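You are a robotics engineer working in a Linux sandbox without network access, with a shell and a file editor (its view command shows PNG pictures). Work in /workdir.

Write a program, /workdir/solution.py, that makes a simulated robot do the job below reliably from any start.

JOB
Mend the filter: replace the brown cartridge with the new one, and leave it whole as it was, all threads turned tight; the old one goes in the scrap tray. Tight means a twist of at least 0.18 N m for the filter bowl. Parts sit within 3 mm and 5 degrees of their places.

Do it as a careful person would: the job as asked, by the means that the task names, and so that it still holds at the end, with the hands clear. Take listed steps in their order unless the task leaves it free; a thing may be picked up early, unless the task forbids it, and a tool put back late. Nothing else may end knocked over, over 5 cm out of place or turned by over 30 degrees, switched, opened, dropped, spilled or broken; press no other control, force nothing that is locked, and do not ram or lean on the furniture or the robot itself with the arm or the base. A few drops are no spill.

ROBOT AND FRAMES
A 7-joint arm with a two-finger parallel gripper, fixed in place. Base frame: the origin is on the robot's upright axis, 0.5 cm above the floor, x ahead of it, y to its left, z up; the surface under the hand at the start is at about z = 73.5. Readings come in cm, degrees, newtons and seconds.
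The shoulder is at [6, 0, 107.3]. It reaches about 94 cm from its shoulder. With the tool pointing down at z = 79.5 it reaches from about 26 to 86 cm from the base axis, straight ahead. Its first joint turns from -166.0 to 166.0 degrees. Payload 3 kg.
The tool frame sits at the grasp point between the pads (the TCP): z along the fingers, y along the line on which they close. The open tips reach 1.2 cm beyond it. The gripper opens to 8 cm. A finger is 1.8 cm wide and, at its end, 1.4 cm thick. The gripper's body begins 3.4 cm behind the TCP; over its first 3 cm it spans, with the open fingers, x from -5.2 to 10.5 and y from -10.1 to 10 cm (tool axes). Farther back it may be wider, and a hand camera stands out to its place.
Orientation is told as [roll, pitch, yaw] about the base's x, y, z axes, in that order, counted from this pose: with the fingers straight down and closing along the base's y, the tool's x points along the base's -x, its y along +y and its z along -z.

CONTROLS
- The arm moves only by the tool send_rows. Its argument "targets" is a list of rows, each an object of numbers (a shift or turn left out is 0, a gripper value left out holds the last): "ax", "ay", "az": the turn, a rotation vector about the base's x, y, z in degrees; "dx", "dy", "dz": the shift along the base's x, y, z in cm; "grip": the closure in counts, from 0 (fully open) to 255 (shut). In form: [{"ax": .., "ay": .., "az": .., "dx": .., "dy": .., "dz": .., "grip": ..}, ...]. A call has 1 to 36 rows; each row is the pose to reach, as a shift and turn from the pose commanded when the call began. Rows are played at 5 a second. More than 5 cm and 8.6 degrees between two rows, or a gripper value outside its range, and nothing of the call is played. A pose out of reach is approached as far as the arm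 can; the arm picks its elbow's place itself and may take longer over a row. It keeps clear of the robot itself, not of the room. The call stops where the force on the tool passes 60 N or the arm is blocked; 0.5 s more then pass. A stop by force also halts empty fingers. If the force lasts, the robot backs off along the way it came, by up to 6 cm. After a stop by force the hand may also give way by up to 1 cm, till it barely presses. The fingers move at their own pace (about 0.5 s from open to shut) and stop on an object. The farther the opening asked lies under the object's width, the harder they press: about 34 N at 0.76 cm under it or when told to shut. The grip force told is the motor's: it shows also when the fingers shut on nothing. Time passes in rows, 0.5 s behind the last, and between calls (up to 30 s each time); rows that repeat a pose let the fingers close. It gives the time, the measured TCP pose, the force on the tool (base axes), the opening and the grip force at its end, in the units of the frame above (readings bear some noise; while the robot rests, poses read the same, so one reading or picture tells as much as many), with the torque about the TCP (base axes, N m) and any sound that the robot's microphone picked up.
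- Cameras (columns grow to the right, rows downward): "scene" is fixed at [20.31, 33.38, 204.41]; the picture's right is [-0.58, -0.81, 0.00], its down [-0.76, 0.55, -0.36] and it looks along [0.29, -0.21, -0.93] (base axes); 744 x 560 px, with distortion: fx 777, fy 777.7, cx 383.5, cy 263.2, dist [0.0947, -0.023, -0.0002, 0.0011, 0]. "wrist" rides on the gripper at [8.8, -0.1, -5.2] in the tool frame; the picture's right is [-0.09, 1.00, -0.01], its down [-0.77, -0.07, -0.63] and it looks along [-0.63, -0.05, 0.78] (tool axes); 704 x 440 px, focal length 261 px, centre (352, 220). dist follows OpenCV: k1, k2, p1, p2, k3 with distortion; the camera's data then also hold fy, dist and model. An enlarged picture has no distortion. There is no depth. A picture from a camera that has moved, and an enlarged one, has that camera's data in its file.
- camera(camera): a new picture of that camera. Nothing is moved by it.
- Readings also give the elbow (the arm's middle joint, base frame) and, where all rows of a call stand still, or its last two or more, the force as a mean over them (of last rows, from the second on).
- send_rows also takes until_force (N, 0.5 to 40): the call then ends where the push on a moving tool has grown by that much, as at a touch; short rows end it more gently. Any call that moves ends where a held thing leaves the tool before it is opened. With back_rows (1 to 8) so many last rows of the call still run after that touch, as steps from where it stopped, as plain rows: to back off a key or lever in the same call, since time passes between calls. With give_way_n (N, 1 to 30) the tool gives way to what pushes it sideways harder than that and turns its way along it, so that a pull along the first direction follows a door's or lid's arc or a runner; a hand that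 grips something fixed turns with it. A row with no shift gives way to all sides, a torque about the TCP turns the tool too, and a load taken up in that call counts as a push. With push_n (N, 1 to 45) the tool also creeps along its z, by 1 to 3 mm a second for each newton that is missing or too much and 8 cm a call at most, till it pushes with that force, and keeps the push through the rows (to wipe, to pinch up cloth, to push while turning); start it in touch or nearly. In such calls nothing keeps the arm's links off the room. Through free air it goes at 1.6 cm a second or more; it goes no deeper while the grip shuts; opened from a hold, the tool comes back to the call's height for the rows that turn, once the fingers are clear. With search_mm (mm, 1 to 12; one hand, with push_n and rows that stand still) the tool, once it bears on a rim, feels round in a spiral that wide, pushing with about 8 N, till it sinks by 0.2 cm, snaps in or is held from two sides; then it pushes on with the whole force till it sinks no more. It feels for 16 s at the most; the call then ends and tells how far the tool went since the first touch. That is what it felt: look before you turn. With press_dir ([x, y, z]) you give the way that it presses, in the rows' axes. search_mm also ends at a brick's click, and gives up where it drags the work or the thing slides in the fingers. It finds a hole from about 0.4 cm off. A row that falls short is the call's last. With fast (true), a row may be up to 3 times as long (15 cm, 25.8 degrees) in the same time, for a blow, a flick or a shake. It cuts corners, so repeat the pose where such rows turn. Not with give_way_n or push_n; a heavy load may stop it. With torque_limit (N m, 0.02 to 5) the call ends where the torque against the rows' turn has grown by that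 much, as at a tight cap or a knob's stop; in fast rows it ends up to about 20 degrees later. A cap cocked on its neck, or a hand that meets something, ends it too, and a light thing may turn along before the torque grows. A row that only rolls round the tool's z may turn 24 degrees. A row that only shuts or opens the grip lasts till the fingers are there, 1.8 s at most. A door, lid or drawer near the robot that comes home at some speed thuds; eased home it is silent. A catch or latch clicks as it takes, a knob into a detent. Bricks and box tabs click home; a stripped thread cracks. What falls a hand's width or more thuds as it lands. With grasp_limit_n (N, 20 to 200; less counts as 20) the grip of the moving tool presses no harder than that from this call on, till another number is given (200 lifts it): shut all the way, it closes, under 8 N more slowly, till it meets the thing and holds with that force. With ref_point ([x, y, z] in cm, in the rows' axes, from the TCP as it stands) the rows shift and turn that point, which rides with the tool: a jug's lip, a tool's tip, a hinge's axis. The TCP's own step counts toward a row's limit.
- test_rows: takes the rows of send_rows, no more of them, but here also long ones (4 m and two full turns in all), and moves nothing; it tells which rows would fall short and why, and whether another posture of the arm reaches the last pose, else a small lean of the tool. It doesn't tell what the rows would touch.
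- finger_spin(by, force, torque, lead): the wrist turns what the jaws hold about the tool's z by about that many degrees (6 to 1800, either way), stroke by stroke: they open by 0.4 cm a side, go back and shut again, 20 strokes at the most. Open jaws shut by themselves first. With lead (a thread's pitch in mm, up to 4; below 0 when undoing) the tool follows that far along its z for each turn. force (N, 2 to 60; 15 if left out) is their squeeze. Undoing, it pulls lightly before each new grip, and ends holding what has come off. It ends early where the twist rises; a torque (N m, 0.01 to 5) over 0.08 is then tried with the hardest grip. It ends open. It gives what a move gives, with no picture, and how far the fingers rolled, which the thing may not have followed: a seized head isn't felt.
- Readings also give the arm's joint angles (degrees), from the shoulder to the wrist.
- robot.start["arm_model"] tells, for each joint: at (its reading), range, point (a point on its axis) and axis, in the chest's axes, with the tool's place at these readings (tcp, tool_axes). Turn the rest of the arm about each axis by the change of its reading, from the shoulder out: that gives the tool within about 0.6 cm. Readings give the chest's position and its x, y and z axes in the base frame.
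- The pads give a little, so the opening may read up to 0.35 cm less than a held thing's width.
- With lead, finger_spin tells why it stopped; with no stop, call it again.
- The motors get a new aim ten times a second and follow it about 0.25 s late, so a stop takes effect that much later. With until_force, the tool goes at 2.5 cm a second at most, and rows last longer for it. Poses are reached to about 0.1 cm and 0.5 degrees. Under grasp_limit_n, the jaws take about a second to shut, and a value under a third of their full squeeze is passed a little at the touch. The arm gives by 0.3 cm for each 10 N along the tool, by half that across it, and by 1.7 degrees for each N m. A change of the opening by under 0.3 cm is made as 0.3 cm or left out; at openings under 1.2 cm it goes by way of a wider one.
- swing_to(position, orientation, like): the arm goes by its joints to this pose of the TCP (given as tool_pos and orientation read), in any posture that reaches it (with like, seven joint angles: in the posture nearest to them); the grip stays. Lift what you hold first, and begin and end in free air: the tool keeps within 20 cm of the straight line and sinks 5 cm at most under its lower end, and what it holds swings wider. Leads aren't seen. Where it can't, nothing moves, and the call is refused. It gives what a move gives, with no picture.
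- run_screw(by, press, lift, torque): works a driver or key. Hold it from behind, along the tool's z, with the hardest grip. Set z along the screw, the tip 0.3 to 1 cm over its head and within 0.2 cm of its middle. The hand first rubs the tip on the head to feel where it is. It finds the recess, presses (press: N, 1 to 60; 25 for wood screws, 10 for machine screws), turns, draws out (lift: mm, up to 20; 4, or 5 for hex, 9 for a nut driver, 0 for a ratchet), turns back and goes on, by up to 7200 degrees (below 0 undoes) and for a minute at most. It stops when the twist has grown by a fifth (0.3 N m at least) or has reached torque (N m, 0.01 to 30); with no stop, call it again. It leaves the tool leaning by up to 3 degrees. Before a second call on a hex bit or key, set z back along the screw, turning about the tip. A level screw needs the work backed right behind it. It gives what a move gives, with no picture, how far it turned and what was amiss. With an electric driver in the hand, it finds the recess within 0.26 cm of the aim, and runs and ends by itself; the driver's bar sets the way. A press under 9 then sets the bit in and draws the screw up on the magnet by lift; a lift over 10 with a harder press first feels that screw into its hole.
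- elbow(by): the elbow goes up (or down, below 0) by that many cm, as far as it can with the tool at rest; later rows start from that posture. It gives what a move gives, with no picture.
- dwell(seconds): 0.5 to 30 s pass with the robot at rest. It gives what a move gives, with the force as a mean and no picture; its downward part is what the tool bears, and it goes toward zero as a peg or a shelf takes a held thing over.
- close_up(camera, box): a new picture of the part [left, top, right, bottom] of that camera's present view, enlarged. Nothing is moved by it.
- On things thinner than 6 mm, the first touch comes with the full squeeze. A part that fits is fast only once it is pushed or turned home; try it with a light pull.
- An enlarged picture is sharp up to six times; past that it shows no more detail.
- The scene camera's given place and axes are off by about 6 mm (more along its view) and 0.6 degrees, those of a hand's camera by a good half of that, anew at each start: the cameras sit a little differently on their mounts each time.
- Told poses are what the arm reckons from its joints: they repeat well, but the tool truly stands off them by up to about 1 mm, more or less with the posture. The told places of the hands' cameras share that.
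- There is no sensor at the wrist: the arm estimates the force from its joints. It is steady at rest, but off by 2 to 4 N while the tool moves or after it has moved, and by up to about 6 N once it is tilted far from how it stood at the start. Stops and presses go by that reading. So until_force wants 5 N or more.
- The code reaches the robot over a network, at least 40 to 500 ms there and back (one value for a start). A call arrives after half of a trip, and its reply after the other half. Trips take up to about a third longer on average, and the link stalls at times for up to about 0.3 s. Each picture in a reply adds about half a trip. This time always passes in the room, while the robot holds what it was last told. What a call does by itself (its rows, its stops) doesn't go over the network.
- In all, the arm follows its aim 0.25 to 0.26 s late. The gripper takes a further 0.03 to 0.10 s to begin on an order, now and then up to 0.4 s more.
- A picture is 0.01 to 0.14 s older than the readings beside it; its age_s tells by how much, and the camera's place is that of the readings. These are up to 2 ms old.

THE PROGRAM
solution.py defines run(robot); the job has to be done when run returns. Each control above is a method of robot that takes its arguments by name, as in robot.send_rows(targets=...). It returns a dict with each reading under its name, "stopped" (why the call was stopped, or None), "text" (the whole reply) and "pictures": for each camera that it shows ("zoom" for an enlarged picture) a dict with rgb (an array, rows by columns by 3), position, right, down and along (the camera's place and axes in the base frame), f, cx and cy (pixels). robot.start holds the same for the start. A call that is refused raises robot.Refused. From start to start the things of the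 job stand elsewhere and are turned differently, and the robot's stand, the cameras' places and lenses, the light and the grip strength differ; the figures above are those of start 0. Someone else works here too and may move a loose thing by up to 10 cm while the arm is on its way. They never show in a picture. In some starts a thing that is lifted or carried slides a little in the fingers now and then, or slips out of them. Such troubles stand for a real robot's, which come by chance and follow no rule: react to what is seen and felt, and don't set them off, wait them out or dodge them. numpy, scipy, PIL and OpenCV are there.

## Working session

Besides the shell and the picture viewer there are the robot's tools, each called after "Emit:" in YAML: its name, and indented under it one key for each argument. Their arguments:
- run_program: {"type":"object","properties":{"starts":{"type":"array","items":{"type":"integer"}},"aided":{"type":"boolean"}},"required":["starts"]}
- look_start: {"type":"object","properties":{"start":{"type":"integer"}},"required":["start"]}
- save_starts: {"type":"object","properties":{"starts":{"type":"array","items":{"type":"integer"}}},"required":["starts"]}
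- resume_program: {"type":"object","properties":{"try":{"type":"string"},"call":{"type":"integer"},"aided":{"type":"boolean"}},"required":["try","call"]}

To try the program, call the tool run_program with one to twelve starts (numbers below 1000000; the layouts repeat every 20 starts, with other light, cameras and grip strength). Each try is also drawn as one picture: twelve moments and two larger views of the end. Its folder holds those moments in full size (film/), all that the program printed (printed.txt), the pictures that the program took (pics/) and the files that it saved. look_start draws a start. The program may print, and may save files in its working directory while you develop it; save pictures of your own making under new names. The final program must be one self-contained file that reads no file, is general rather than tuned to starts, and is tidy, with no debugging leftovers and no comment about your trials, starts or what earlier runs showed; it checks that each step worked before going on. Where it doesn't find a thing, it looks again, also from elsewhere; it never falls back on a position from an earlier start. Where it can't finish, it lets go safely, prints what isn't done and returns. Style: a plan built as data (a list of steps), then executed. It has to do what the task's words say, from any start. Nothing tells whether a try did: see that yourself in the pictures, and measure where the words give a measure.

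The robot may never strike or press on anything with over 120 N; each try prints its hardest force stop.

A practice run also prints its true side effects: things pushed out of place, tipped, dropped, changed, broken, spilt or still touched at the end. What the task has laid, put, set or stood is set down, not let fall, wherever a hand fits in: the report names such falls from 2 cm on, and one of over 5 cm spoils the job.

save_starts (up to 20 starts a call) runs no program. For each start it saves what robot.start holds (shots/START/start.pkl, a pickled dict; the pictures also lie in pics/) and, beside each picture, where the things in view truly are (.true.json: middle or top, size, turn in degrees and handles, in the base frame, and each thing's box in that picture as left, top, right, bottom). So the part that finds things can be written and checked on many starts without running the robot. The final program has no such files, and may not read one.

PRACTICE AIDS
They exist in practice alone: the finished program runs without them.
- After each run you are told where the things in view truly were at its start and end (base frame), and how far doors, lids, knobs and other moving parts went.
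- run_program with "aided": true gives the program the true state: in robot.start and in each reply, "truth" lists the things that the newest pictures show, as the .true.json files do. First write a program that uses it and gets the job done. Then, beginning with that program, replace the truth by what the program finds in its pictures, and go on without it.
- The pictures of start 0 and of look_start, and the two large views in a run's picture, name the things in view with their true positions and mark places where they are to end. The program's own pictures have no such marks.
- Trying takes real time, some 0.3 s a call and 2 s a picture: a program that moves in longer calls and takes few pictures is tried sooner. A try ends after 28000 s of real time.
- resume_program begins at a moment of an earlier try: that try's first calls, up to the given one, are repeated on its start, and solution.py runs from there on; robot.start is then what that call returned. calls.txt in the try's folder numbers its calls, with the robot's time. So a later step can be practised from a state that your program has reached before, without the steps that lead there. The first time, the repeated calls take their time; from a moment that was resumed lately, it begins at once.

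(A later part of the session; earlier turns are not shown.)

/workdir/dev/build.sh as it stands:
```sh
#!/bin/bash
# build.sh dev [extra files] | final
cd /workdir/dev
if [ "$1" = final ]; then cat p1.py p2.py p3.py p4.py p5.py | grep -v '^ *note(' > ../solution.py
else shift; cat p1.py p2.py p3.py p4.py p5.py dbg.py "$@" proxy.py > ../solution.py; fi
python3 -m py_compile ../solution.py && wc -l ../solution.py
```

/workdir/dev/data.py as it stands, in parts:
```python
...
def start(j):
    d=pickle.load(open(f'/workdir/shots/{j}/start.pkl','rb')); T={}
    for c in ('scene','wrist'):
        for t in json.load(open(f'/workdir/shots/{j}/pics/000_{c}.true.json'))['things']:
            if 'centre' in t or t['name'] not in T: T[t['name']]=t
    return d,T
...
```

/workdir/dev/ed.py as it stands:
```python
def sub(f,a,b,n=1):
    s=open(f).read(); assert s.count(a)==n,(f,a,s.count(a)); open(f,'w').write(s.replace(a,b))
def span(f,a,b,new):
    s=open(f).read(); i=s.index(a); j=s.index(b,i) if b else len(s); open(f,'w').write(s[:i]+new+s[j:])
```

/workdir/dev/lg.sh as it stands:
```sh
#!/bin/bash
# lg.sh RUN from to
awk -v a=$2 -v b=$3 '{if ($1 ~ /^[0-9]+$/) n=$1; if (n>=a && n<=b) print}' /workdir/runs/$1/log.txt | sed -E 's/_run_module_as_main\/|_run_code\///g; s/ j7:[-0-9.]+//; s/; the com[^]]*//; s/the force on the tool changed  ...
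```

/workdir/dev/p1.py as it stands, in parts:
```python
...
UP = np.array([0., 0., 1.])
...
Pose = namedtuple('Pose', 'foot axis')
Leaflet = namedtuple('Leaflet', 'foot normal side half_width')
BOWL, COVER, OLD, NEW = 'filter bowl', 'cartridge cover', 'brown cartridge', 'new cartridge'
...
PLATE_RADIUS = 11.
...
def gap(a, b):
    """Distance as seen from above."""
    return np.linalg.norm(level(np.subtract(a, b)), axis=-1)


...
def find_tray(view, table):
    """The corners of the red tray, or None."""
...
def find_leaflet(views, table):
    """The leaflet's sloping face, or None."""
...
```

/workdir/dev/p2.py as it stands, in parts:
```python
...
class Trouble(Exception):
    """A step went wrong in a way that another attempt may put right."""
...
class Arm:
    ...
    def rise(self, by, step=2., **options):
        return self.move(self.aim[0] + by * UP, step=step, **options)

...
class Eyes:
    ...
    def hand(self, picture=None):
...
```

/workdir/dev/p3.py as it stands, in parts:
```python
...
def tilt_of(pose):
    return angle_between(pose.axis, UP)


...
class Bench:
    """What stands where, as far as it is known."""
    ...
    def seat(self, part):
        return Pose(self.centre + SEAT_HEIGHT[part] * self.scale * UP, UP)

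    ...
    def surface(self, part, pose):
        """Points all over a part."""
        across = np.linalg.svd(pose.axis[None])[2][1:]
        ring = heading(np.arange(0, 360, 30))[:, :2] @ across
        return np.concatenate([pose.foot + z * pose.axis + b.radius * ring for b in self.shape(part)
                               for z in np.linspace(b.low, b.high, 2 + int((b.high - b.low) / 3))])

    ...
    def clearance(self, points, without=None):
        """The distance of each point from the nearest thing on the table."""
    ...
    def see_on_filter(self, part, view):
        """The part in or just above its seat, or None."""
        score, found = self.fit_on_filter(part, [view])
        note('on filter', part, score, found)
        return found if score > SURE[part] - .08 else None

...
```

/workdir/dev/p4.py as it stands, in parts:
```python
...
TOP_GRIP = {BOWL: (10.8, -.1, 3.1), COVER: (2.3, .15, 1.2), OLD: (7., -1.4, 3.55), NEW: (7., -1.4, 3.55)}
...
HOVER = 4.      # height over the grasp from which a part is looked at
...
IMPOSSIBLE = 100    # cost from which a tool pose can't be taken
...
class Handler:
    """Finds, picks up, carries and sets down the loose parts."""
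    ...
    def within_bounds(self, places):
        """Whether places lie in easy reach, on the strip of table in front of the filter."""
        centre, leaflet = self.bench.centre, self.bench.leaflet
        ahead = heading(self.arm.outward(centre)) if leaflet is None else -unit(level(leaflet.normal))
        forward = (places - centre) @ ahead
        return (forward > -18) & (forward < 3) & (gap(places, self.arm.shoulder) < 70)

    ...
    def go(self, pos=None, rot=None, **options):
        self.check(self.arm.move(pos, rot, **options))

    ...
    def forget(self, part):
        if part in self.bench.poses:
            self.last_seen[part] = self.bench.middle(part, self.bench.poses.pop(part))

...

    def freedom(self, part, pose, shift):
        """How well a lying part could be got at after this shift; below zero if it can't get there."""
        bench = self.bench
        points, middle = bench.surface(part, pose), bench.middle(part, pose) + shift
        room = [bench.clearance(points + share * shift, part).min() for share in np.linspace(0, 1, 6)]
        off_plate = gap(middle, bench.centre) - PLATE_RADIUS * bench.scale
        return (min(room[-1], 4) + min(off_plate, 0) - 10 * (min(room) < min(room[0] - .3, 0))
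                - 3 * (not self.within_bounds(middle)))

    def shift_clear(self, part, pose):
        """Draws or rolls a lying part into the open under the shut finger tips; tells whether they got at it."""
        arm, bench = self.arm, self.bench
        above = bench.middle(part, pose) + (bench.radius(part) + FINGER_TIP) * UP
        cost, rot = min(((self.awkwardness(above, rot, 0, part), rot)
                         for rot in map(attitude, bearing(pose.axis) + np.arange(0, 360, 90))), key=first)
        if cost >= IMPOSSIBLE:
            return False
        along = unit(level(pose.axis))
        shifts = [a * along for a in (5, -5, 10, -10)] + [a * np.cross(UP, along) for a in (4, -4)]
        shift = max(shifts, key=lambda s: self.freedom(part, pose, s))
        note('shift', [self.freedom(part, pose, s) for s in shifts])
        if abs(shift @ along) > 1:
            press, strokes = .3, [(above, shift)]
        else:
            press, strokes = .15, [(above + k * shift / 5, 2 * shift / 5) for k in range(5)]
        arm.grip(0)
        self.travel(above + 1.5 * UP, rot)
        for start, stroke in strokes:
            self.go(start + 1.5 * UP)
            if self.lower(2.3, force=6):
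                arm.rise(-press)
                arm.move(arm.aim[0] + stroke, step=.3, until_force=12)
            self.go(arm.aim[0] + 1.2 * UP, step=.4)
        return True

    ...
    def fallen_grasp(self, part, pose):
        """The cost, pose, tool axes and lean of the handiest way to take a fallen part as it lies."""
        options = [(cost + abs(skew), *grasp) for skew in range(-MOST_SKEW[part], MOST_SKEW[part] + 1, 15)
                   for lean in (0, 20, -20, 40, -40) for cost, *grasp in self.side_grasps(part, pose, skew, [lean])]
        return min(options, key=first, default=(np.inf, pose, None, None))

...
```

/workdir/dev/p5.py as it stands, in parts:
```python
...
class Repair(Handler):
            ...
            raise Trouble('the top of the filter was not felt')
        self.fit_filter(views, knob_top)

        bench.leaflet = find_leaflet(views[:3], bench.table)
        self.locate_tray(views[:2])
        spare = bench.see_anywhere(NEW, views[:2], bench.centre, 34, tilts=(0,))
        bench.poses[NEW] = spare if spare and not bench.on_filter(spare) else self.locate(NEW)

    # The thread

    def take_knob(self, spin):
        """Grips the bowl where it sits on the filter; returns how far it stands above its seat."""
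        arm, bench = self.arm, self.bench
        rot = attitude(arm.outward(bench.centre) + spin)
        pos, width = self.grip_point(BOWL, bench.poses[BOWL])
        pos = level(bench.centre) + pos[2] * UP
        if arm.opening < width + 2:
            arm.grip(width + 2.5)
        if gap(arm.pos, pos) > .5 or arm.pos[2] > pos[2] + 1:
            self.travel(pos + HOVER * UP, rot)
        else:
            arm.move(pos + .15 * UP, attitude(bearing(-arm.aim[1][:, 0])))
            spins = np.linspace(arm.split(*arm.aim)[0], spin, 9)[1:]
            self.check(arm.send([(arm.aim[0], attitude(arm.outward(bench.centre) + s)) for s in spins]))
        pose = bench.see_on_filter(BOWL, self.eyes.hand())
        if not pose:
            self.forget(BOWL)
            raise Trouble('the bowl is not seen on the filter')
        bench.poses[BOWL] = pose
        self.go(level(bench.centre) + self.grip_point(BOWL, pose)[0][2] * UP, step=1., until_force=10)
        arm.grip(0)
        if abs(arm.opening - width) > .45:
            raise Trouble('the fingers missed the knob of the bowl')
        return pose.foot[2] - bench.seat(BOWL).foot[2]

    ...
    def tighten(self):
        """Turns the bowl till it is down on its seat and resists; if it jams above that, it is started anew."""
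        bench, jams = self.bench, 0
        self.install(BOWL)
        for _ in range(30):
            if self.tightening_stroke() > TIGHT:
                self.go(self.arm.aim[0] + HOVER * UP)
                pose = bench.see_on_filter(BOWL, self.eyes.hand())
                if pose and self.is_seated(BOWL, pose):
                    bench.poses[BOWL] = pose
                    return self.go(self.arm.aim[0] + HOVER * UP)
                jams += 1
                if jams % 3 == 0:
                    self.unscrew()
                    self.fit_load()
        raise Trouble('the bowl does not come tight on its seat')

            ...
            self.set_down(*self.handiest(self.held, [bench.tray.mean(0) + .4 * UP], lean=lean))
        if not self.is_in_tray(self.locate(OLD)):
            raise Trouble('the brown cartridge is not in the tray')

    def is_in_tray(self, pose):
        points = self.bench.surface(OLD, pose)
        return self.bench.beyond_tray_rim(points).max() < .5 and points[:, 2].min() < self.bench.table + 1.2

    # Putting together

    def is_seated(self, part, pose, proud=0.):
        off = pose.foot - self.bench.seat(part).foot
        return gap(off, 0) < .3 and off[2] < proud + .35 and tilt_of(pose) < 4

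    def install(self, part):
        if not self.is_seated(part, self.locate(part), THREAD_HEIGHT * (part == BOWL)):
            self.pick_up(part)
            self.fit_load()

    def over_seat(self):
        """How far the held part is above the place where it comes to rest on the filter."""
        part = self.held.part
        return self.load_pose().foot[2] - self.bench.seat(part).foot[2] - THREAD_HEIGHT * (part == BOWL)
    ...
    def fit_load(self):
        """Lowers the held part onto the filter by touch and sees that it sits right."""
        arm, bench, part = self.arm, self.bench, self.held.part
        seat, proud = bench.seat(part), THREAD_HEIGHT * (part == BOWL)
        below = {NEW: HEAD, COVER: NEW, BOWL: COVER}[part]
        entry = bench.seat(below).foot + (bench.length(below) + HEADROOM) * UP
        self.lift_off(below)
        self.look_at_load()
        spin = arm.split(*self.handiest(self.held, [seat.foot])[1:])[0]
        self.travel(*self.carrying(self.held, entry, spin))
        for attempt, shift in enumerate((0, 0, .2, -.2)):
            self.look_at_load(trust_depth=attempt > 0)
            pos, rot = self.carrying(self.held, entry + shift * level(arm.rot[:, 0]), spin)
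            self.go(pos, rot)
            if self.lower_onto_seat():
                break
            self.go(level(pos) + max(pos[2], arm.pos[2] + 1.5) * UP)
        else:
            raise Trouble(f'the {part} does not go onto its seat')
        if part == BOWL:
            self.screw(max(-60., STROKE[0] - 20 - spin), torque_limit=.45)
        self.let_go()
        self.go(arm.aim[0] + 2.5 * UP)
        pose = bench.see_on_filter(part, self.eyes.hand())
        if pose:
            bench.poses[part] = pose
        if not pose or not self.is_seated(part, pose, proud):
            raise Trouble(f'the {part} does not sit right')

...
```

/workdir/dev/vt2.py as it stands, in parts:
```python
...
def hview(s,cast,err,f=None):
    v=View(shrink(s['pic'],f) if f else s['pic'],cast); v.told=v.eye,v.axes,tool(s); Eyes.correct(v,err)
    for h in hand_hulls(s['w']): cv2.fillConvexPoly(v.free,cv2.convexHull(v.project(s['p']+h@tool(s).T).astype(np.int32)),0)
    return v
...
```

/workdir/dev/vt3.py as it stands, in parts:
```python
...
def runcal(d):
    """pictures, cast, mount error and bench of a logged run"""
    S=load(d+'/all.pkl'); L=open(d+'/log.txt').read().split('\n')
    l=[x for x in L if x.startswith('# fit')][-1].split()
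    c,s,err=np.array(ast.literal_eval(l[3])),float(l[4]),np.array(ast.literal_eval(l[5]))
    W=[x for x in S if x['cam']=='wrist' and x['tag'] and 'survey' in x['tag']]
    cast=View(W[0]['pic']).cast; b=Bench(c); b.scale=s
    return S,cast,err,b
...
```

```bash
cd /workdir/dev && cat > /tmp/e.py <<'EOF'
from ed import *
sub('p5.py','''        pose = bench.see_on_filter(BOWL, self.eyes.hand())
        if not pose:
            self.forget(BOWL)
            raise Trouble('the bowl is not seen on the filter')
        bench.poses[BOWL] = pose
''','''        pose = self.look_on_filter(BOWL)
''')
sub('p5.py','''    # The thread
''','''    def look_on_filter(self, part):
        """How the part sits on the filter, as seen from here or else from higher up."""
        for _ in range(2):
            pose = self.bench.see_on_filter(part, self.eyes.hand())
            if pose:
                self.bench.poses[part] = pose
                return pose
            self.go(self.arm.aim[0] + 3 * UP)
        self.forget(part)
        raise Trouble(f'the {part} is not seen on the filter')

    def is_seated(self, part, pose, proud=0.):
        off = pose.foot - self.bench.seat(part).foot
        return gap(off, 0) < .3 and off[2] < proud + .35 and tilt_of(pose) < 4

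    # The thread
''')
sub('p5.py','''    # Putting together

    def is_seated(self, part, pose, proud=0.):
        off = pose.foot - self.bench.seat(part).foot
        return gap(off, 0) < .3 and off[2] < proud + .35 and tilt_of(pose) < 4

''','''    # Putting together

''')
sub('p5.py','''                pose = bench.see_on_filter(BOWL, self.eyes.hand())
                if pose and self.is_seated(BOWL, pose):
                    bench.poses[BOWL] = pose
                    return self.go(self.arm.aim[0] + HOVER * UP)
''','''                if self.is_seated(BOWL, self.look_on_filter(BOWL)):
                    return self.go(self.arm.aim[0] + HOVER * UP)
''')
sub('p5.py','bench, jams = self.bench, 0','jams = 0')
sub('p5.py','''        pose = bench.see_on_filter(part, self.eyes.hand())
        if pose:
            bench.poses[part] = pose
        if not pose or not self.is_seated(part, pose, proud):
''','''        if not self.is_seated(part, self.look_on_filter(part), proud):
''')
EOF
PYTHONPATH=. python3 /tmp/e.py
cat > mkres.py <<'EOF'
# mkres.py RUN FIRSTSTEP : writes x2.py, which takes up the plan in a resumed try with the run's calibration
from vt3 import *
import sys
d='/workdir/runs/'+sys.argv[1]
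S,cast,err,b=runcal(d)
sv=[hview(x,cast,err) for x in S if x['cam']=='wrist' and x['tag'] and 'survey' in x['tag']][:3]
leaf=find_leaflet(sv,b.table); tray=next(t for t in (find_tray(v,b.table) for v in sv) if t is not None)
A=lambda v:'np.array(%r)'%np.asarray(v).tolist()
open('x2.py','w').write(f'''
KEEP_TRUTH=True
_init=Handler.__init__
def _new(self,robot):
    _init(self,robot); b=self.bench=Bench({A(b.centre)}); b.scale={b.scale}; b.tray={A(tray)}
    b.leaflet=Leaflet({','.join(map(A,leaf))}); self.eyes.cast={A(cast)}.astype(np.float32); self.eyes.mount_error={A(err)}
    for t in robot.start['truth']:
        if t['name'] in TOP_GRIP and 'centre' in t:
            if t['tilt']<5: b.poses[t['name']]=Pose(np.array(t['centre'])-UP*t['size'][2]/2,UP)
            else: self.last_seen[t['name']]=np.array(t['centre'])
    self.arm.rise(4)
Handler.__init__=_new
PLAN=PLAN[{sys.argv[2]}]
''')
EOF
python3 mkres.py 026_start41 3:4 && ./build.sh dev x2.py; ./lg.sh 026_start41 122 134; head -3 ../runs/027_start41/calls.txt
```

```text
1637 ../solution.py
122 pick_up/grasp/grip  grasp=30 n=1 t199.0 [58.32,-24.19,84.38] [-0.1,0.3,-34.9] F[-1.1,0.1,-0.1] Tz-0.01 w3.84 g30.2 | 
123 scrap_old/lift_off/rise  until=20 grasp=30 n=3 t200.8 [58.29,-24.15,87.22] [0.0,0.3,-34.8] F[-0.8,-0.7,-1.0] Tz0.04 w3.84 g29.7 | O[58.3,-24.2,84.9] t0 y-104
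124 scrap_old/look_at_load/hand wrist | 
# load O 0.75 P([58.45, -24.21, 81.19] t0.0 b145) err [0.15,-0.01,0.04] tt0
125 scrap_old/travel  n=13 t203.4 [61.64,-11.11,86.57] [0.0,0.7,-16.0] F[-0.4,-1.3,-0.5] Tz0.06 w1.44 g0.0 ['stopped in row 7: the held thing left the tool] | O[59.0,-11.2,76.3] t90 y-125 T[61.7,0.5,76.2] t0 y-117
126 travel/check/wait dwell secon=2 t206.0 [61.63,-11.13,86.57] [-0.1,0.7,-16.0] F[-0.8,-1.0,-0.7] Tz0.06 w0.0 g38.5 | O[59.3,-10.7,76.3] t90 y-125
127 make_safe/grip  grasp=30 n=1 t207.0 [61.62,-11.13,86.57] [-0.1,0.7,-16.0] F[-0.8,-1.2,-0.5] Tz0.07 w1.5 g0.2 | 
128 make_safe/rise  until=15 n=2 t209.2 [61.59,-11.12,90.57] [-0.1,0.7,-16.0] F[-0.6,-0.5,-0.8] Tz-0.03 w1.5 g0.0 | 
129 locate/lookouts/travel  n=9 t211.7 [47.78,-4.82,104.48] [0.2,0.1,-6.7] F[-0.2,0.2,0.0] Tz0.0 w1.5 g0.0 | 
130 locate/lookouts/hand wrist | 
131 locate/lookouts/travel  n=6 t213.8 [44.16,-11.24,104.44] [-0.1,0.1,-16.4] F[-0.7,0.6,0.3] Tz-0.06 w1.5 g0.0 | 
132 locate/lookouts/hand wrist | 
# anywhere O [0.0,0.2,0.69] P([62.74, -12.95, 76.13] t92.1 b144) err [0.4,-0.06,-0.31] tt90
# pick O inf P([62.38, -12.82, 76.66] t92.1 b144) err [0.04,0.08,0.22] tt90
133 make_room/roll_clear/grip  grasp=30 n=1 t216.8 [44.17,-11.21,104.44] [-0.1,0.1,-16.4] F[-0.7,0.6,0.4] Tz-0.07 w0.0 g28.7 | 
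134 make_room/roll_clear/travel  n=15 t220.4 [59.34,-10.61,81.12] [0.0,0.0,54.1] F[-1.0,-0.4,0.4] Tz0.09 w0.0 g28.5 | 
1 0.2 s camera
2 1.4 s send_rows
3 3.8 s send_rows
```

Emit:
resume_program:
  try: "026_start41"
  call: 130
  aided: true

```text
start 41: the program ran to its end; ended at 338 s after 68 calls; force stops 0; side effects: none; picture: runs/029_start41/film.png
truly, at the start (base frame, cm): new cartridge middle [49.5, -44.3, 78.1], turned -69.0 degrees; cartridge cover middle [58.4, -24.1, 86.2], turned -104.0 degrees; filter bowl middle [58.4, -24.1, 84.2], turned -104.0 degrees; brown cartridge middle [58.4, -24.1, 82.1], turned -104.0 degrees; scrap tray top [61.7, 0.4, 74.8], turned -117.0 degrees; scrap tray middle [61.7, 0.4, 76.2], turned -117.0 degrees
truly, at the end (base frame, cm): new cartridge middle [49.5, -44.3, 78.1], turned -69.0 degrees; cartridge cover middle [38.3, -39.0, 75.6], turned -129.0 degrees; filter bowl middle [43.6, -24.2, 80.1], turned 132.0 degrees; brown cartridge middle [62.0, 0.6, 76.6], turned -81.0 degrees; scrap tray top [61.7, 0.5, 74.8], turned -117.0 degrees; scrap tray middle [61.7, 0.5, 76.2], turned -117.0 degrees; leaflet middle [82.0, -39.9, 87.4], turned -108.0 degrees
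The filter is mended.
```

```bash
cd /workdir/dev && ./lg.sh 029_start41 1 70 | cut -c1-200 | grep -v "hand wrist"
```

```text
1 _new/rise  n=2 t212.9 [47.77,-4.83,108.5] [0.2,0.0,-6.7] F[-0.2,-0.6,-1.8] Tz0.05 w1.5 g0.0 | 
2 locate/lookouts/travel  n=4 t214.4 [45.48,-4.36,104.39] [-0.1,-0.2,-6.2] F[0.9,-0.9,-0.3] Tz0.12 w1.5 g0.1 | 
4 locate/lookouts/travel  n=5 t216.3 [41.86,-10.62,104.45] [-0.3,-0.1,-16.5] F[-0.2,-0.7,0.5] Tz0.04 w1.5 g0.0 | 
# anywhere O [0.01,0.23,0.67] P([62.56, -13.03, 76.43] t94.3 b142) err [0.31,-0.04,-0.15] tt90
# pick O inf P([62.17, -12.9, 76.93] t94.3 b142) err [-0.08,0.1,0.35] tt90
# shift [-10.6,1.03,-10.62,-1.31,-11.97,-10.88] 
6 make_room/shift_clear/grip  grasp=30 n=1 t219.5 [41.87,-10.6,104.44] [-0.3,-0.1,-16.4] F[0.1,-0.7,0.5] Tz0.04 w0.0 g28.7 | 
7 make_room/shift_clear/travel  n=18 t223.8 [59.32,-10.62,81.24] [-0.4,0.1,52.2] F[-0.3,-0.9,1.0] Tz0.01 w0.0 g29.0 | L[82.0,-39.9,87.4] t0 y-108
8 pick_up/make_room/shift_clear  n=1 t224.6 [59.29,-10.59,81.26] [-0.4,0.1,52.2] F[-0.1,-0.8,0.9] Tz0.03 w0.0 g28.5 | 
9 make_room/shift_clear/lower  until=6 n=14 t228.2 [59.32,-10.52,79.33] [-0.4,0.1,52.2] F[-0.2,-0.5,1.5] Tz0.16 w0.0 g28.3 ['stopped in row 14: touch; the co'] | O[59.2,-10.9,76.2] t90 y-125
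10 make_room/shift_clear/rise  n=1 t229.0 [59.32,-10.52,79.33] [-0.4,0.0,52.2] F[-0.5,0.8,8.0] Tz0.13 w0.0 g28.8 | 
11 pick_up/make_room/shift_clear  until=12 n=17 t231.3 [60.85,-11.7,79.34] [-0.3,0.1,52.2] F[-0.1,-0.8,0.8] Tz0.12 w0.0 g28.4 ['stopped in row 9: touch] | O[60.6,-11.9,76.2] t90 y-122
12 pick_up/make_room/shift_clear  n=4 t232.7 [60.85,-11.71,80.5] [-0.4,0.1,52.2] F[-0.3,-0.9,0.1] Tz0.08 w0.0 g28.6 | 
13 locate/lookouts/travel  n=17 t236.8 [45.47,-4.36,104.45] [0.3,-0.1,-6.2] F[-0.3,-0.6,-0.9] Tz0.01 w0.0 g29.0 | 
15 locate/lookouts/travel  n=5 t238.8 [41.84,-10.65,104.43] [0.2,0.1,-16.5] F[1.1,-1.1,-0.1] Tz0.09 w0.0 g28.7 | 
# anywhere O [0.01,0.26,0.66] P([64.22, -13.94, 76.01] t92.2 b147) err [0.46,-0.03,-0.33] tt90
# pick O inf P([63.7, -13.75, 76.66] t92.2 b147) err [-0.06,0.16,0.32] tt90
# shift [0.62,-1.56,0.44,-0.61,-14.06,-10.84] 
17 make_room/shift_clear/grip  grasp=30 n=1 t241.4 [41.85,-10.63,104.43] [0.1,0.1,-16.4] F[1.0,-1.0,-0.2] Tz0.08 w0.0 g28.6 | 
18 make_room/shift_clear/travel  n=18 t245.7 [60.68,-11.78,81.1] [0.2,-0.1,57.7] F[-0.5,-0.6,0.6] Tz0.0 w0.0 g28.7 | 
19 pick_up/make_room/shift_clear  n=1 t246.5 [60.59,-11.8,81.11] [0.2,-0.1,57.7] F[-0.4,-0.9,0.2] Tz-0.02 w0.0 g28.2 | 
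20 make_room/shift_clear/lower  until=6 n=14 t249.9 [60.63,-11.79,79.33] [0.2,-0.1,57.7] F[-0.2,-0.7,0.7] Tz-0.01 w0.0 g28.8 ['stopped in row 14: touch; the co'] | 
21 make_room/shift_clear/rise  n=1 t250.8 [60.64,-11.8,79.32] [0.0,-0.1,57.7] F[-2.5,-0.5,7.0] Tz-0.02 w0.0 g28.6 | 
22 pick_up/make_room/shift_clear  until=12 n=17 t254.8 [56.53,-9.19,79.33] [-0.1,-0.1,57.7] F[3.1,-5.2,5.0] Tz0.13 w0.0 g28.7 | O[56.5,-9.3,76.2] t90 y-122
23 pick_up/make_room/shift_clear  n=4 t256.2 [56.34,-9.08,80.2] [0.2,-0.1,57.7] F[0.0,-1.6,-0.4] Tz0.05 w0.0 g28.9 | O[56.3,-9.2,76.2] t90 y-122
24 locate/lookouts/travel  n=16 t260.1 [46.75,-5.19,104.48] [-0.1,0.2,-7.2] F[-0.2,-0.8,0.2] Tz-0.08 w0.0 g28.4 | 
26 locate/lookouts/travel  n=5 t262.0 [43.15,-11.54,104.46] [0.1,0.1,-17.4] F[-1.3,0.5,-0.3] Tz0.01 w0.0 g29.0 | 
# anywhere O [0.01,0.17,0.61] P([59.71, -11.13, 75.97] t86.2 b148) err [0.22,0.02,0.02] tt90
# pick O inf P([59.46, -11.05, 76.37] t86.2 b148) err [-0.03,0.09,0.42] tt90
# shift [0.59,1.06,0.61,-1.57,0.85,-10.86] 
28 make_room/shift_clear/grip  grasp=30 n=1 t264.5 [43.16,-11.53,104.45] [0.1,0.2,-17.4] F[-1.3,0.6,-0.3] Tz0.01 w0.0 g28.1 | 
29 make_room/shift_clear/travel  n=16 t268.3 [56.28,-9.09,81.18] [0.0,0.2,58.5] F[-0.3,-0.8,1.4] Tz0.04 w0.0 g29.1 | 
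30 pick_up/make_room/shift_clear  n=1 t269.1 [56.28,-9.09,81.21] [0.0,0.2,58.5] F[-0.4,-1.0,1.1] Tz0.03 w0.0 g28.5 | 
31 make_room/shift_clear/lower  until=6 n=14 t272.7 [56.3,-9.05,79.33] [0.0,0.1,58.5] F[-0.2,-0.3,1.5] Tz-0.03 w0.0 g28.7 ['stopped in row 14: touch; the co'] | 
32 make_room/shift_clear/rise  n=1 t273.5 [56.29,-9.06,79.32] [0.0,0.1,58.5] F[-3.0,0.2,8.9] Tz-0.01 w0.0 g28.7 | 
33 pick_up/make_room/shift_clear  until=12 n=17 t277.8 [60.3,-11.56,79.33] [0.0,0.2,58.5] F[-2.7,-0.7,5.6] Tz0.04 w0.0 g28.8 ['stopped in row 17: touch; the co'] | O[59.8,-11.4,76.2] t90 y-122
34 pick_up/make_room/shift_clear  n=4 t279.2 [60.31,-11.54,80.25] [0.0,0.1,58.5] F[-0.8,-0.8,-1.3] Tz0.01 w0.0 g28.3 | 
35 locate/lookouts/travel  n=19 t283.7 [42.48,-3.18,104.14] [-0.3,-0.2,-4.8] F[0.6,-1.9,0.2] Tz0.04 w0.0 g28.0 | 
37 locate/lookouts/travel  n=5 t285.6 [38.8,-9.31,104.14] [0.0,-0.2,-15.4] F[0.1,-0.3,-1.0] Tz0.06 w0.0 g28.4 | 
# anywhere O [0.01,0.27,0.64] P([63.29, -13.41, 76.09] t91.7 b147) err [0.33,0.0,-0.22] tt90
# pick O inf P([62.85, -13.25, 76.6] t91.7 b147) err [-0.11,0.16,0.29] tt90
# shift [0.55,1.37,0.55,-0.76,-13.31,-10.88] 
39 make_room/shift_clear/grip  grasp=30 n=1 t288.1 [38.81,-9.3,104.14] [0.0,-0.2,-15.7] F[0.2,-0.4,-1.1] Tz0.05 w0.0 g29.0 | 
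40 make_room/shift_clear/travel  n=19 t292.6 [59.72,-11.3,80.83] [-0.3,-0.1,57.7] F[-0.4,-0.5,-0.5] Tz0.18 w0.0 g29.0 | 
41 pick_up/make_room/shift_clear  n=1 t293.4 [59.7,-11.26,80.81] [-0.2,-0.1,57.7] F[-0.8,-0.3,-0.5] Tz0.18 w0.0 g28.8 | 
42 make_room/shift_clear/lower  until=6 n=14 t296.4 [59.75,-11.3,79.33] [-0.2,-0.1,57.7] F[-1.0,-0.8,0.3] Tz0.23 w0.0 g28.5 ['stopped in row 12: touch; the co'] | 
43 make_room/shift_clear/rise  n=1 t297.2 [59.74,-11.3,79.32] [-0.2,-0.1,57.7] F[-3.7,-0.1,7.5] Tz0.21 w0.0 g29.1 | 
44 pick_up/make_room/shift_clear  until=12 n=17 t301.2 [63.89,-13.76,79.32] [0.0,-0.2,57.8] F[-5.4,3.4,9.3] Tz0.16 w0.0 g29.1 | O[63.8,-13.3,76.2] t90 y-112
45 pick_up/make_room/shift_clear  n=4 t302.6 [63.91,-13.93,80.21] [-0.2,-0.1,57.7] F[-1.6,0.0,0.1] Tz0.08 w0.0 g28.7 | O[63.8,-13.4,76.2] t90 y-112
46 locate/lookouts/travel  n=19 t307.1 [45.91,-4.75,104.47] [0.1,-0.2,-6.9] F[1.5,-0.6,0.4] Tz0.08 w0.0 g28.3 | 
48 locate/lookouts/travel  n=5 t309.0 [42.25,-11.08,104.41] [0.1,-0.1,-17.0] F[-0.4,-0.8,1.0] Tz-0.01 w0.0 g28.5 | 
# anywhere O [0.01,0.4,0.67] P([67.63, -14.8, 76.1] t90.9 b158) err [0.33,-0.04,-0.16] tt90
# pick O 39.6 P([67.27, -14.68, 76.5] t90.9 b158) err [-0.03,0.08,0.24] tt90
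50 pick_up/grasp/grip  grasp=30 n=1 t311.3 [42.26,-11.06,104.41] [0.1,-0.1,-17.0] F[-0.2,-0.5,0.8] Tz-0.01 w5.79 g0.3 | 
51 pick_up/grasp/travel  n=19 t316.0 [63.76,-13.29,80.92] [0.0,0.0,-36.1] F[0.2,-1.0,0.0] Tz0.05 w5.79 g0.1 | 
# near O 0.8 P([67.4, -14.82, 76.23] t90.2 b158) err [0.12,-0.02,0.02] tt90
53 scrap_old/pick_up/grasp  n=1 t317.2 [63.88,-13.39,80.68] [0.0,0.0,-36.9] F[0.2,-1.2,0.0] Tz0.09 w5.79 g0.1 | 
54 scrap_old/pick_up/grasp  until=8 n=4 t319.5 [63.92,-13.36,76.67] [0.0,0.0,-36.9] F[-0.3,-0.9,0.5] Tz0.11 w5.79 g0.0 | 
55 pick_up/grasp/grip  grasp=30 n=1 t320.9 [63.92,-13.33,76.72] [0.1,-0.1,-36.9] F[0.2,-0.3,0.3] Tz0.12 w4.06 g29.1 | O[63.9,-13.3,76.3] t91 y-121
56 scrap_old/lift_off/rise  until=20 grasp=30 n=2 t322.2 [63.87,-13.41,78.23] [0.1,-0.1,-36.9] F[0.3,-0.8,-0.9] Tz0.06 w4.06 g29.2 | O[63.8,-13.4,77.8] t91 y-121
57 scrap_old/travel  n=9 t324.7 [62.08,0.65,82.52] [0.0,-0.1,0.6] F[0.0,-0.4,-0.9] Tz0.12 w4.06 g28.2 | O[62.0,0.6,82.1] t91 y-83
59 scrap_old/set_down/travel  n=4 t326.4 [62.11,0.58,79.31] [0.0,-0.1,0.7] F[-0.3,-1.1,-0.3] Tz0.2 w4.06 g28.9 | O[62.0,0.6,78.9] t91 y-83
60 scrap_old/set_down  n=1 t327.2 [62.1,0.59,79.33] [0.0,-0.1,0.7] F[-0.2,-1.2,-0.3] Tz0.2 w4.06 g28.7 | 
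61 scrap_old/set_down/lower  until=6 n=17 t331.0 [62.1,0.54,77.07] [0.0,0.0,0.7] F[-1.1,-1.4,1.0] Tz0.19 w4.02 g26.7 ['stopped in row 16: touch; the co'] | O[62.0,0.5,76.6] t90 y-81
62 set_down/let_go/rise  n=1 t331.8 [62.1,0.54,77.07] [0.0,0.0,0.7] F[-0.6,-1.5,0.0] Tz0.21 w4.02 g27.3 | 
63 set_down/let_go/grip  grasp=30 n=2 t333.3 [62.06,0.61,77.08] [0.0,0.0,0.7] F[-0.2,-1.4,-0.1] Tz0.14 w4.82 g0.0 | O[62.0,0.6,76.6] t90 y-81
64 set_down/let_go/rise  n=1 t334.1 [62.05,0.6,77.31] [0.0,0.0,0.7] F[-0.1,-1.6,-0.7] Tz0.1 w4.82 g0.1 | 
65 set_down/let_go/grip  grasp=30 n=3 t335.4 [62.06,0.6,77.31] [0.0,0.0,0.7] F[-0.1,-1.5,-0.8] Tz0.09 w7.52 g0.0 | 
66 scrap_old/set_down/let_go  n=1 t336.2 [62.03,0.6,78.77] [0.0,0.0,0.7] F[0.6,-1.8,-0.6] Tz0.08 w7.52 g0.1 | 
# near O 0.55 P([65.88, 1.2, 76.69] t91.0 b-169) err [0.19,-0.06,0.03] tt90
68 scrap_old/set_down  n=2 t337.6 [62.03,0.62,81.77] [0.0,-0.1,0.7] F[0.0,-0.4,-1.0] Tz0.03 w7.52 g0.0 | 
```

```bash
cd /workdir/dev && cat > /tmp/e.py <<'EOF'
from ed import *
span('p4.py','    def freedom(self','    def shift_clear','''    def shift_cost(self, part, pose, shift):
        """How hard it would be to shift a lying part like this and to take it afterwards."""
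        bench = self.bench
        points, middle = bench.surface(part, pose), bench.middle(part, pose) + shift
        room = [bench.clearance(points + share * shift, part).min() for share in np.linspace(0, 1, 8)]
        on_plate = max(0, PLATE_RADIUS * bench.scale - gap(middle, bench.centre))
        grasp = min(self.fallen_grasp(part, Pose(pose.foot + shift, pose.axis))[0], IMPOSSIBLE)
        return (grasp - 5 * min(room[-1], 4) + 20 * on_plate + 80 * (not self.within_bounds(middle))
                + 2 * IMPOSSIBLE * (min(room) < min(room[0] - .5, 0)))

''')
sub('p4.py','for a in (5, -5, 10, -10)]','for a in (5, -5, 10, -10, 15, -15)]')
sub('p4.py','shift = max(shifts, key=lambda s: self.freedom(part, pose, s))','shift = min(shifts, key=partial(self.shift_cost, part, pose))')
sub('p4.py','self.freedom(part','self.shift_cost(part')
EOF
PYTHONPATH=. python3 /tmp/e.py && ./build.sh dev x2.py
```

```text
1638 ../solution.py
```

Emit:
resume_program:
  try: "026_start41"
  call: 130
  aided: true

```text
start 41: the program ran to its end; ended at 300 s after 47 calls; force stops 0; side effects: none; picture: runs/030_start41/film.png
truly, at the start (base frame, cm): new cartridge middle [49.5, -44.3, 78.1], turned -69.0 degrees; cartridge cover middle [58.4, -24.1, 86.2], turned -104.0 degrees; filter bowl middle [58.4, -24.1, 84.2], turned -104.0 degrees; brown cartridge middle [58.4, -24.1, 82.1], turned -104.0 degrees; scrap tray top [61.7, 0.4, 74.8], turned -117.0 degrees; scrap tray middle [61.7, 0.4, 76.2], turned -117.0 degrees
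truly, at the end (base frame, cm): new cartridge middle [49.5, -44.3, 78.1], turned -69.0 degrees; cartridge cover middle [38.3, -39.0, 75.6], turned -129.0 degrees; filter bowl middle [43.6, -24.2, 80.1], turned 132.0 degrees; brown cartridge middle [61.9, 0.1, 76.6], turned -90.0 degrees; scrap tray top [61.7, 0.5, 74.8], turned -117.0 degrees; scrap tray middle [61.7, 0.5, 76.2], turned -117.0 degrees; leaflet middle [82.0, -39.9, 87.4], turned -108.0 degrees
The filter is mended.
```

```bash
cd /workdir/dev && ./lg.sh 030_start41 1 70 | cut -c1-200 | grep "^#\|until=12"
```

```text
# anywhere O [0.01,0.23,0.67] P([62.69, -12.96, 76.21] t92.2 b144) err [0.35,-0.07,-0.23] tt90
# pick O inf P([62.35, -12.84, 76.66] t92.2 b144) err [0.01,0.05,0.22] tt90
# shift [301.76,19.04,258.22,91.17,196.99,73.1,239.91,304.38] 
11 pick_up/make_room/shift_clear  until=12 n=17 t232.5 [61.06,-11.79,79.33] [0.0,-0.2,54.3] F[-0.4,-1.1,1.3] Tz0.04 w0.0 g29.0 ['stopped in row 8: touch] | O[60.9,-11.9,76.2] t90 y-123
# anywhere O [0.01,0.26,0.66] P([64.31, -13.95, 76.14] t91.7 b146) err [0.28,0.02,-0.17] tt90
# pick O inf P([63.94, -13.82, 76.59] t91.7 b146) err [-0.08,0.15,0.28] tt90
# shift [98.44,96.27,99.78,75.61,3.83,81.03,319.94,304.32] 
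22 pick_up/make_room/shift_clear  until=12 n=36 t261.9 [51.99,-5.89,79.32] [-0.2,-0.1,56.4] F[2.1,-2.4,6.4] Tz-0.04 w0.0 g28.2 | O[52.0,-6.0,76.2] t90 y-123
23 pick_up/make_room/shift_clear  until=12 n=14 t265.4 [48.42,-3.51,79.31] [-0.1,-0.1,56.5] F[-1.1,-4.1,9.1] Tz0.19 w0.0 g28.9 | O[48.4,-3.6,76.2] t90 y-123
# anywhere O [0.01,0.14,0.72] P([51.55, -5.61, 76.59] t95.5 b145) err [0.06,0.09,0.03] tt90
# pick O 3.97 P([45.24, -1.45, 76.37] t84.5 b-34) err [-0.07,0.06,0.53] tt90
# near O 0.77 P([45.43, -1.65, 76.25] t89.7 b-32) err [0.18,-0.08,0.07] tt90
# near O 0.58 P([58.4, 0.1, 76.56] t88.6 b0) err [0.24,0.03,0.05] tt90
```

```bash
cd /workdir/dev && cat > /tmp/e.py <<'EOF'
from ed import *
sub('p4.py','gap(middle, bench.centre))\n','gap(points + shift, bench.centre).min())\n')
EOF
PYTHONPATH=. python3 /tmp/e.py && ./build.sh dev; df -h /workdir | tail -1; du -sh /workdir/runs
```

```text
1625 ../solution.py
/dev/vda        252G  8.0G   74G  10% /
6.4G	/workdir/runs
```

Emit:
run_program:
  starts: [68,69,70,71,72,73,74,75,76,77,78,79]
  aided: true

```text
start 68: the program ran to its end; ended at 586 s after 311 calls; force stops 3, the hardest at 92 N; side effects: none; picture: runs/031_start68/film.png
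truly, at the start (base frame, cm): new cartridge middle [78.6, 26.2, 77.5], turned -41.0 degrees; cartridge cover middle [66.5, 39.4, 86.0], turned -46.0 degrees; filter bowl middle [66.5, 39.4, 83.8], turned -46.0 degrees; brown cartridge middle [66.5, 39.4, 81.6], turned -46.0 degrees; scrap tray top [49.1, 55.9, 74.0], turned -47.0 degrees
truly, at the end (base frame, cm): new cartridge middle [66.5, 39.5, 81.6], turned -28.0 degrees; cartridge cover middle [66.3, 22.1, 74.9], turned -55.0 degrees; filter bowl middle [59.1, 20.6, 79.6], turned 162.0 degrees; brown cartridge middle [49.1, 56.0, 77.9], turned -12.0 degrees; scrap tray top [49.1, 55.9, 74.0], turned -47.0 degrees; scrap tray middle [49.1, 55.9, 75.3], turned -47.0 degrees; leaflet middle [93.9, 50.9, 86.8], turned -44.0 degrees
Trying to take the cover off and stand it aside: the arm was stopped: stopped in row 13: the force on the tool passed its limit at 87 N (the readings are from after the stop); the commanded pose is now the measured one.
Trying to put the cover back on: the cartridge cover is not where it was.
Trying to put the cover back on: the cartridge cover is not where it was.
Trying to put the cover back on: the cartridge cover is not where it was.
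Trying to put the cover back on: the cartridge cover is not where it was.
Trying to put the cover back on: the cartridge cover is nowhere to be seen.
Trying to put the cover back on: the cartridge cover is not where it was.
Trying to put the cover back on: the cartridge cover is not where it was.
Trying to put the cover back on: the arm was stopped: stopped in row 23: the force on the tool passed its limit at 92 N (the readings are from after the stop); the commanded pose is now the measured one.
Not done: put the cover back on; put the bowl back on; screw the bowl tight; see that the brown cartridge is still in the tray; move the hand clear.

start 69: the program ran to its end; ended at 424 s after 257 calls; force stops 0; side effects: none; picture: runs/031_start69/film.png
truly, at the start (base frame, cm): new cartridge middle [59.8, 27.1, 77.5], turned 118.0 degrees; cartridge cover middle [53.2, 42.0, 85.6], turned -46.0 degrees; filter bowl middle [53.2, 42.0, 83.5], turned -46.0 degrees; brown cartridge middle [53.2, 42.0, 81.5], turned -46.0 degrees; scrap tray top [35.9, 57.3, 74.2], turned -41.0 degrees
truly, at the end (base frame, cm): new cartridge middle [53.2, 42.0, 81.5], turned 118.0 degrees; cartridge cover middle [53.2, 42.0, 85.6], turned -46.0 degrees; filter bowl middle [53.2, 42.0, 83.5], turned 19.0 degrees; brown cartridge middle [36.0, 57.6, 77.9], turned 9.0 degrees; scrap tray top [35.9, 57.3, 74.2], turned -41.0 degrees; scrap tray middle [35.9, 57.3, 75.6], turned -41.0 degrees
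The filter is mended.

start 70: the program ran to its end; ended at 476 s after 274 calls; force stops 0; side effects: none; picture: runs/031_start70/film.png
truly, at the start (base frame, cm): new cartridge middle [47.3, -48.2, 78.0], turned 79.0 degrees; cartridge cover middle [55.4, -30.3, 85.6], turned -101.0 degrees; filter bowl middle [55.4, -30.3, 83.6], turned -101.0 degrees; brown cartridge middle [55.4, -30.3, 81.7], turned -101.0 degrees; scrap tray top [61.0, -4.5, 74.9], turned -106.0 degrees
truly, at the end (base frame, cm): new cartridge middle [55.4, -30.4, 81.7], turned 97.0 degrees; cartridge cover middle [55.4, -30.4, 85.6], turned -109.0 degrees; filter bowl middle [55.4, -30.3, 83.6], turned -97.0 degrees; brown cartridge middle [61.2, -4.5, 78.4], turned -76.0 degrees; scrap tray top [61.1, -4.5, 74.9], turned -106.0 degrees; scrap tray middle [61.1, -4.5, 76.4], turned -106.0 degrees
The filter is mended.

start 71: the program ran to its end; ended at 482 s after 253 calls; force stops 0; side effects: none; picture: runs/031_start71/film.png
truly, at the start (base frame, cm): new cartridge middle [77.0, 25.4, 77.6], turned 123.0 degrees; cartridge cover middle [64.6, 37.2, 86.3], turned -45.0 degrees; filter bowl middle [64.6, 37.2, 84.0], turned -45.0 degrees; brown cartridge middle [64.6, 37.2, 81.8], turned -45.0 degrees; scrap tray top [45.2, 54.4, 74.0], turned -41.0 degrees
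truly, at the end (base frame, cm): new cartridge middle [64.6, 37.3, 81.8], turned 107.0 degrees; cartridge cover middle [64.6, 37.3, 86.3], turned -44.0 degrees; filter bowl middle [64.6, 37.2, 84.0], turned -17.0 degrees; brown cartridge middle [45.4, 54.4, 78.0], turned -22.0 degrees; scrap tray top [45.2, 54.4, 74.0], turned -41.0 degrees; scrap tray middle [45.2, 54.4, 75.3], turned -41.0 degrees; leaflet middle [74.5, 60.7, 86.0], turned -37.0 degrees
The filter is mended.

start 72: the program ran to its end; ended at 448 s after 276 calls; force stops 0; side effects: none; picture: runs/031_start72/film.png
truly, at the start (base frame, cm): new cartridge middle [69.9, 39.2, 77.2], turned -1.0 degrees; cartridge cover middle [54.7, 54.2, 85.7], turned -42.0 degrees; filter bowl middle [54.7, 54.2, 83.5], turned -42.0 degrees; brown cartridge middle [54.7, 54.2, 81.4], turned -42.0 degrees; scrap tray top [36.3, 71.2, 73.8], turned -48.0 degrees
truly, at the end (base frame, cm): new cartridge middle [54.6, 54.2, 81.4], turned 17.0 degrees; cartridge cover middle [54.6, 54.2, 85.7], turned -42.0 degrees; filter bowl middle [54.7, 54.2, 83.5], turned -93.0 degrees; brown cartridge middle [36.3, 71.1, 77.6], turned -23.0 degrees; scrap tray top [36.3, 71.2, 73.8], turned -48.0 degrees; scrap tray middle [36.3, 71.2, 75.1], turned -48.0 degrees
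Trying to put the new cartridge in: the new cartridge is not where it was.
Trying to put the bowl back on: the filter bowl slipped out of the fingers.
The filter is mended.

start 73: the program ran to its end; ended at 425 s after 244 calls; force stops 0; side effects: none; picture: runs/031_start73/film.png
truly, at the start (base frame, cm): new cartridge middle [53.9, -40.4, 78.0], turned 35.0 degrees; cartridge cover middle [63.8, -12.6, 86.3], turned -87.0 degrees; filter bowl middle [63.8, -12.6, 84.2], turned -87.0 degrees; brown cartridge middle [63.8, -12.6, 82.1], turned -87.0 degrees; scrap tray top [63.3, 9.6, 74.6], turned -74.0 degrees
truly, at the end (base frame, cm): new cartridge middle [63.8, -12.6, 82.1], turned 48.0 degrees; cartridge cover middle [63.9, -12.6, 86.3], turned -86.0 degrees; filter bowl middle [63.8, -12.6, 84.2], turned -101.0 degrees; brown cartridge middle [63.3, 9.7, 78.4], turned -45.0 degrees; scrap tray top [63.3, 9.6, 74.6], turned -74.0 degrees; scrap tray middle [63.3, 9.6, 75.9], turned -74.0 degrees
The filter is mended.

start 74: the program ran to its end; ended at 431 s after 260 calls; force stops 0; side effects: none; picture: runs/031_start74/film.png
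truly, at the start (base frame, cm): new cartridge middle [64.7, 14.8, 76.6], turned -9.0 degrees; cartridge cover middle [72.1, 28.0, 84.3], turned -53.0 degrees; filter bowl middle [72.1, 28.0, 82.3], turned -53.0 degrees; brown cartridge middle [72.1, 28.0, 80.3], turned -53.0 degrees; scrap tray top [56.6, 47.1, 73.5], turned -69.0 degrees; scrap tray middle [56.6, 47.1, 74.9], turned -69.0 degrees
truly, at the end (base frame, cm): new cartridge middle [72.0, 28.0, 80.3], turned 10.0 degrees; cartridge cover middle [72.0, 28.0, 84.3], turned -53.0 degrees; filter bowl middle [72.1, 28.0, 82.3], turned -51.0 degrees; brown cartridge middle [56.8, 47.3, 77.0], turned -32.0 degrees; scrap tray top [56.6, 47.1, 73.5], turned -69.0 degrees; scrap tray middle [56.6, 47.1, 74.9], turned -69.0 degrees; leaflet middle [95.4, 31.9, 86.7], turned -44.0 degrees
The filter is mended.

start 75: the program ran to its end; ended at 606 s after 322 calls; force stops 0; side effects: none; picture: runs/031_start75/film.png
truly, at the start (base frame, cm): new cartridge middle [76.1, 41.3, 77.1], turned 136.0 degrees; cartridge cover middle [70.9, 34.0, 85.4], turned -49.0 degrees; filter bowl middle [70.9, 34.0, 83.3], turned -49.0 degrees; brown cartridge middle [70.9, 34.0, 81.1], turned -49.0 degrees; scrap tray top [53.1, 51.1, 73.7], turned -50.0 degrees
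truly, at the end (base frame, cm): new cartridge middle [70.9, 34.0, 81.1], turned 125.0 degrees; cartridge cover middle [70.9, 34.1, 85.4], turned -53.0 degrees; filter bowl middle [70.9, 34.0, 83.3], turned 4.0 degrees; brown cartridge middle [53.2, 51.2, 77.5], turned -29.0 degrees; scrap tray top [53.2, 51.1, 73.7], turned -50.0 degrees; scrap tray middle [53.2, 51.1, 75.1], turned -50.0 degrees
Trying to put the new cartridge in: the new cartridge is not where it was.
Trying to put the new cartridge in: the new cartridge does not sit right.
The filter is mended.

start 76: the program ran to its end; ended at 483 s after 274 calls; force stops 0; side effects: none; picture: runs/031_start76/film.png
truly, at the start (base frame, cm): new cartridge middle [63.1, 32.5, 77.4], turned 30.0 degrees; cartridge cover middle [53.3, 49.9, 85.4], turned -31.0 degrees; filter bowl middle [53.3, 49.9, 83.4], turned -31.0 degrees; brown cartridge middle [53.3, 49.9, 81.3], turned -31.0 degrees; scrap tray top [32.3, 61.3, 74.1], turned -46.0 degrees; scrap tray middle [32.3, 61.3, 75.4], turned -46.0 degrees
truly, at the end (base frame, cm): new cartridge middle [53.4, 49.9, 81.3], turned 17.0 degrees; cartridge cover middle [53.3, 50.0, 85.4], turned -30.0 degrees; filter bowl middle [53.3, 49.9, 83.4], turned -17.0 degrees; brown cartridge middle [32.2, 61.3, 77.8], turned 10.0 degrees; scrap tray top [32.3, 61.3, 74.1], turned -46.0 degrees; scrap tray middle [32.3, 61.3, 75.4], turned -46.0 degrees; leaflet middle [69.8, 58.9, 87.1], turned -32.0 degrees
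The filter is mended.

start 77: the program ran to its end; ended at 476 s after 249 calls; force stops 0; side effects: none; picture: runs/031_start77/film.png
truly, at the start (base frame, cm): new cartridge middle [75.5, 36.0, 78.0], turned 114.0 degrees; cartridge cover middle [54.5, 44.8, 86.7], turned -39.0 degrees; filter bowl middle [54.5, 44.8, 84.5], turned -39.0 degrees; brown cartridge middle [54.5, 44.8, 82.3], turned -39.0 degrees; scrap tray top [34.0, 62.1, 74.4], turned -53.0 degrees
truly, at the end (base frame, cm): new cartridge middle [54.5, 44.7, 82.3], turned 114.0 degrees; cartridge cover middle [54.4, 44.7, 86.7], turned -34.0 degrees; filter bowl middle [54.5, 44.8, 84.5], turned -38.0 degrees; brown cartridge middle [34.0, 62.2, 78.4], turned -15.0 degrees; scrap tray top [34.0, 62.2, 74.4], turned -53.0 degrees; scrap tray middle [34.0, 62.2, 75.8], turned -53.0 degrees
The filter is mended.

start 78: the program ran to its end; ended at 466 s after 238 calls; force stops 0; side effects: none; picture: runs/031_start78/film.png
truly, at the start (base frame, cm): new cartridge middle [23.1, 76.7, 77.5], turned -173.0 degrees; cartridge cover middle [24.3, 65.8, 85.3], turned -11.0 degrees; filter bowl middle [24.3, 65.8, 83.3], turned -11.0 degrees; brown cartridge middle [24.3, 65.8, 81.3], turned -11.0 degrees; scrap tray top [1.0, 68.8, 74.4], turned -25.0 degrees
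truly, at the end (base frame, cm): new cartridge middle [24.3, 65.9, 81.3], turned 169.0 degrees; cartridge cover middle [24.2, 65.9, 85.3], turned -11.0 degrees; filter bowl middle [24.3, 65.8, 83.3], turned 7.0 degrees; brown cartridge middle [1.0, 68.8, 77.9], turned 4.0 degrees; scrap tray top [1.0, 68.8, 74.4], turned -25.0 degrees; scrap tray middle [1.0, 68.8, 75.7], turned -25.0 degrees
The filter is mended.

start 79: the program ran to its end; ended at 378 s after 240 calls; force stops 0; side effects: none; picture: runs/031_start79/film.png
truly, at the start (base frame, cm): new cartridge middle [20.7, -77.1, 78.0], turned 96.0 degrees; cartridge cover middle [27.7, -63.4, 85.8], turned -144.0 degrees; filter bowl middle [27.7, -63.4, 83.8], turned -144.0 degrees; brown cartridge middle [27.7, -63.4, 81.8], turned -144.0 degrees; scrap tray top [47.5, -47.1, 74.8], turned -157.0 degrees
truly, at the end (base frame, cm): new cartridge middle [27.7, -63.4, 81.8], turned 119.0 degrees; cartridge cover middle [27.8, -63.4, 85.8], turned -146.0 degrees; filter bowl middle [27.7, -63.4, 83.8], turned -112.0 degrees; brown cartridge middle [47.6, -47.3, 78.4], turned -144.0 degrees; scrap tray top [47.5, -47.1, 74.8], turned -157.0 degrees; scrap tray middle [47.5, -47.1, 76.3], turned -157.0 degrees
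The filter is mended.
```

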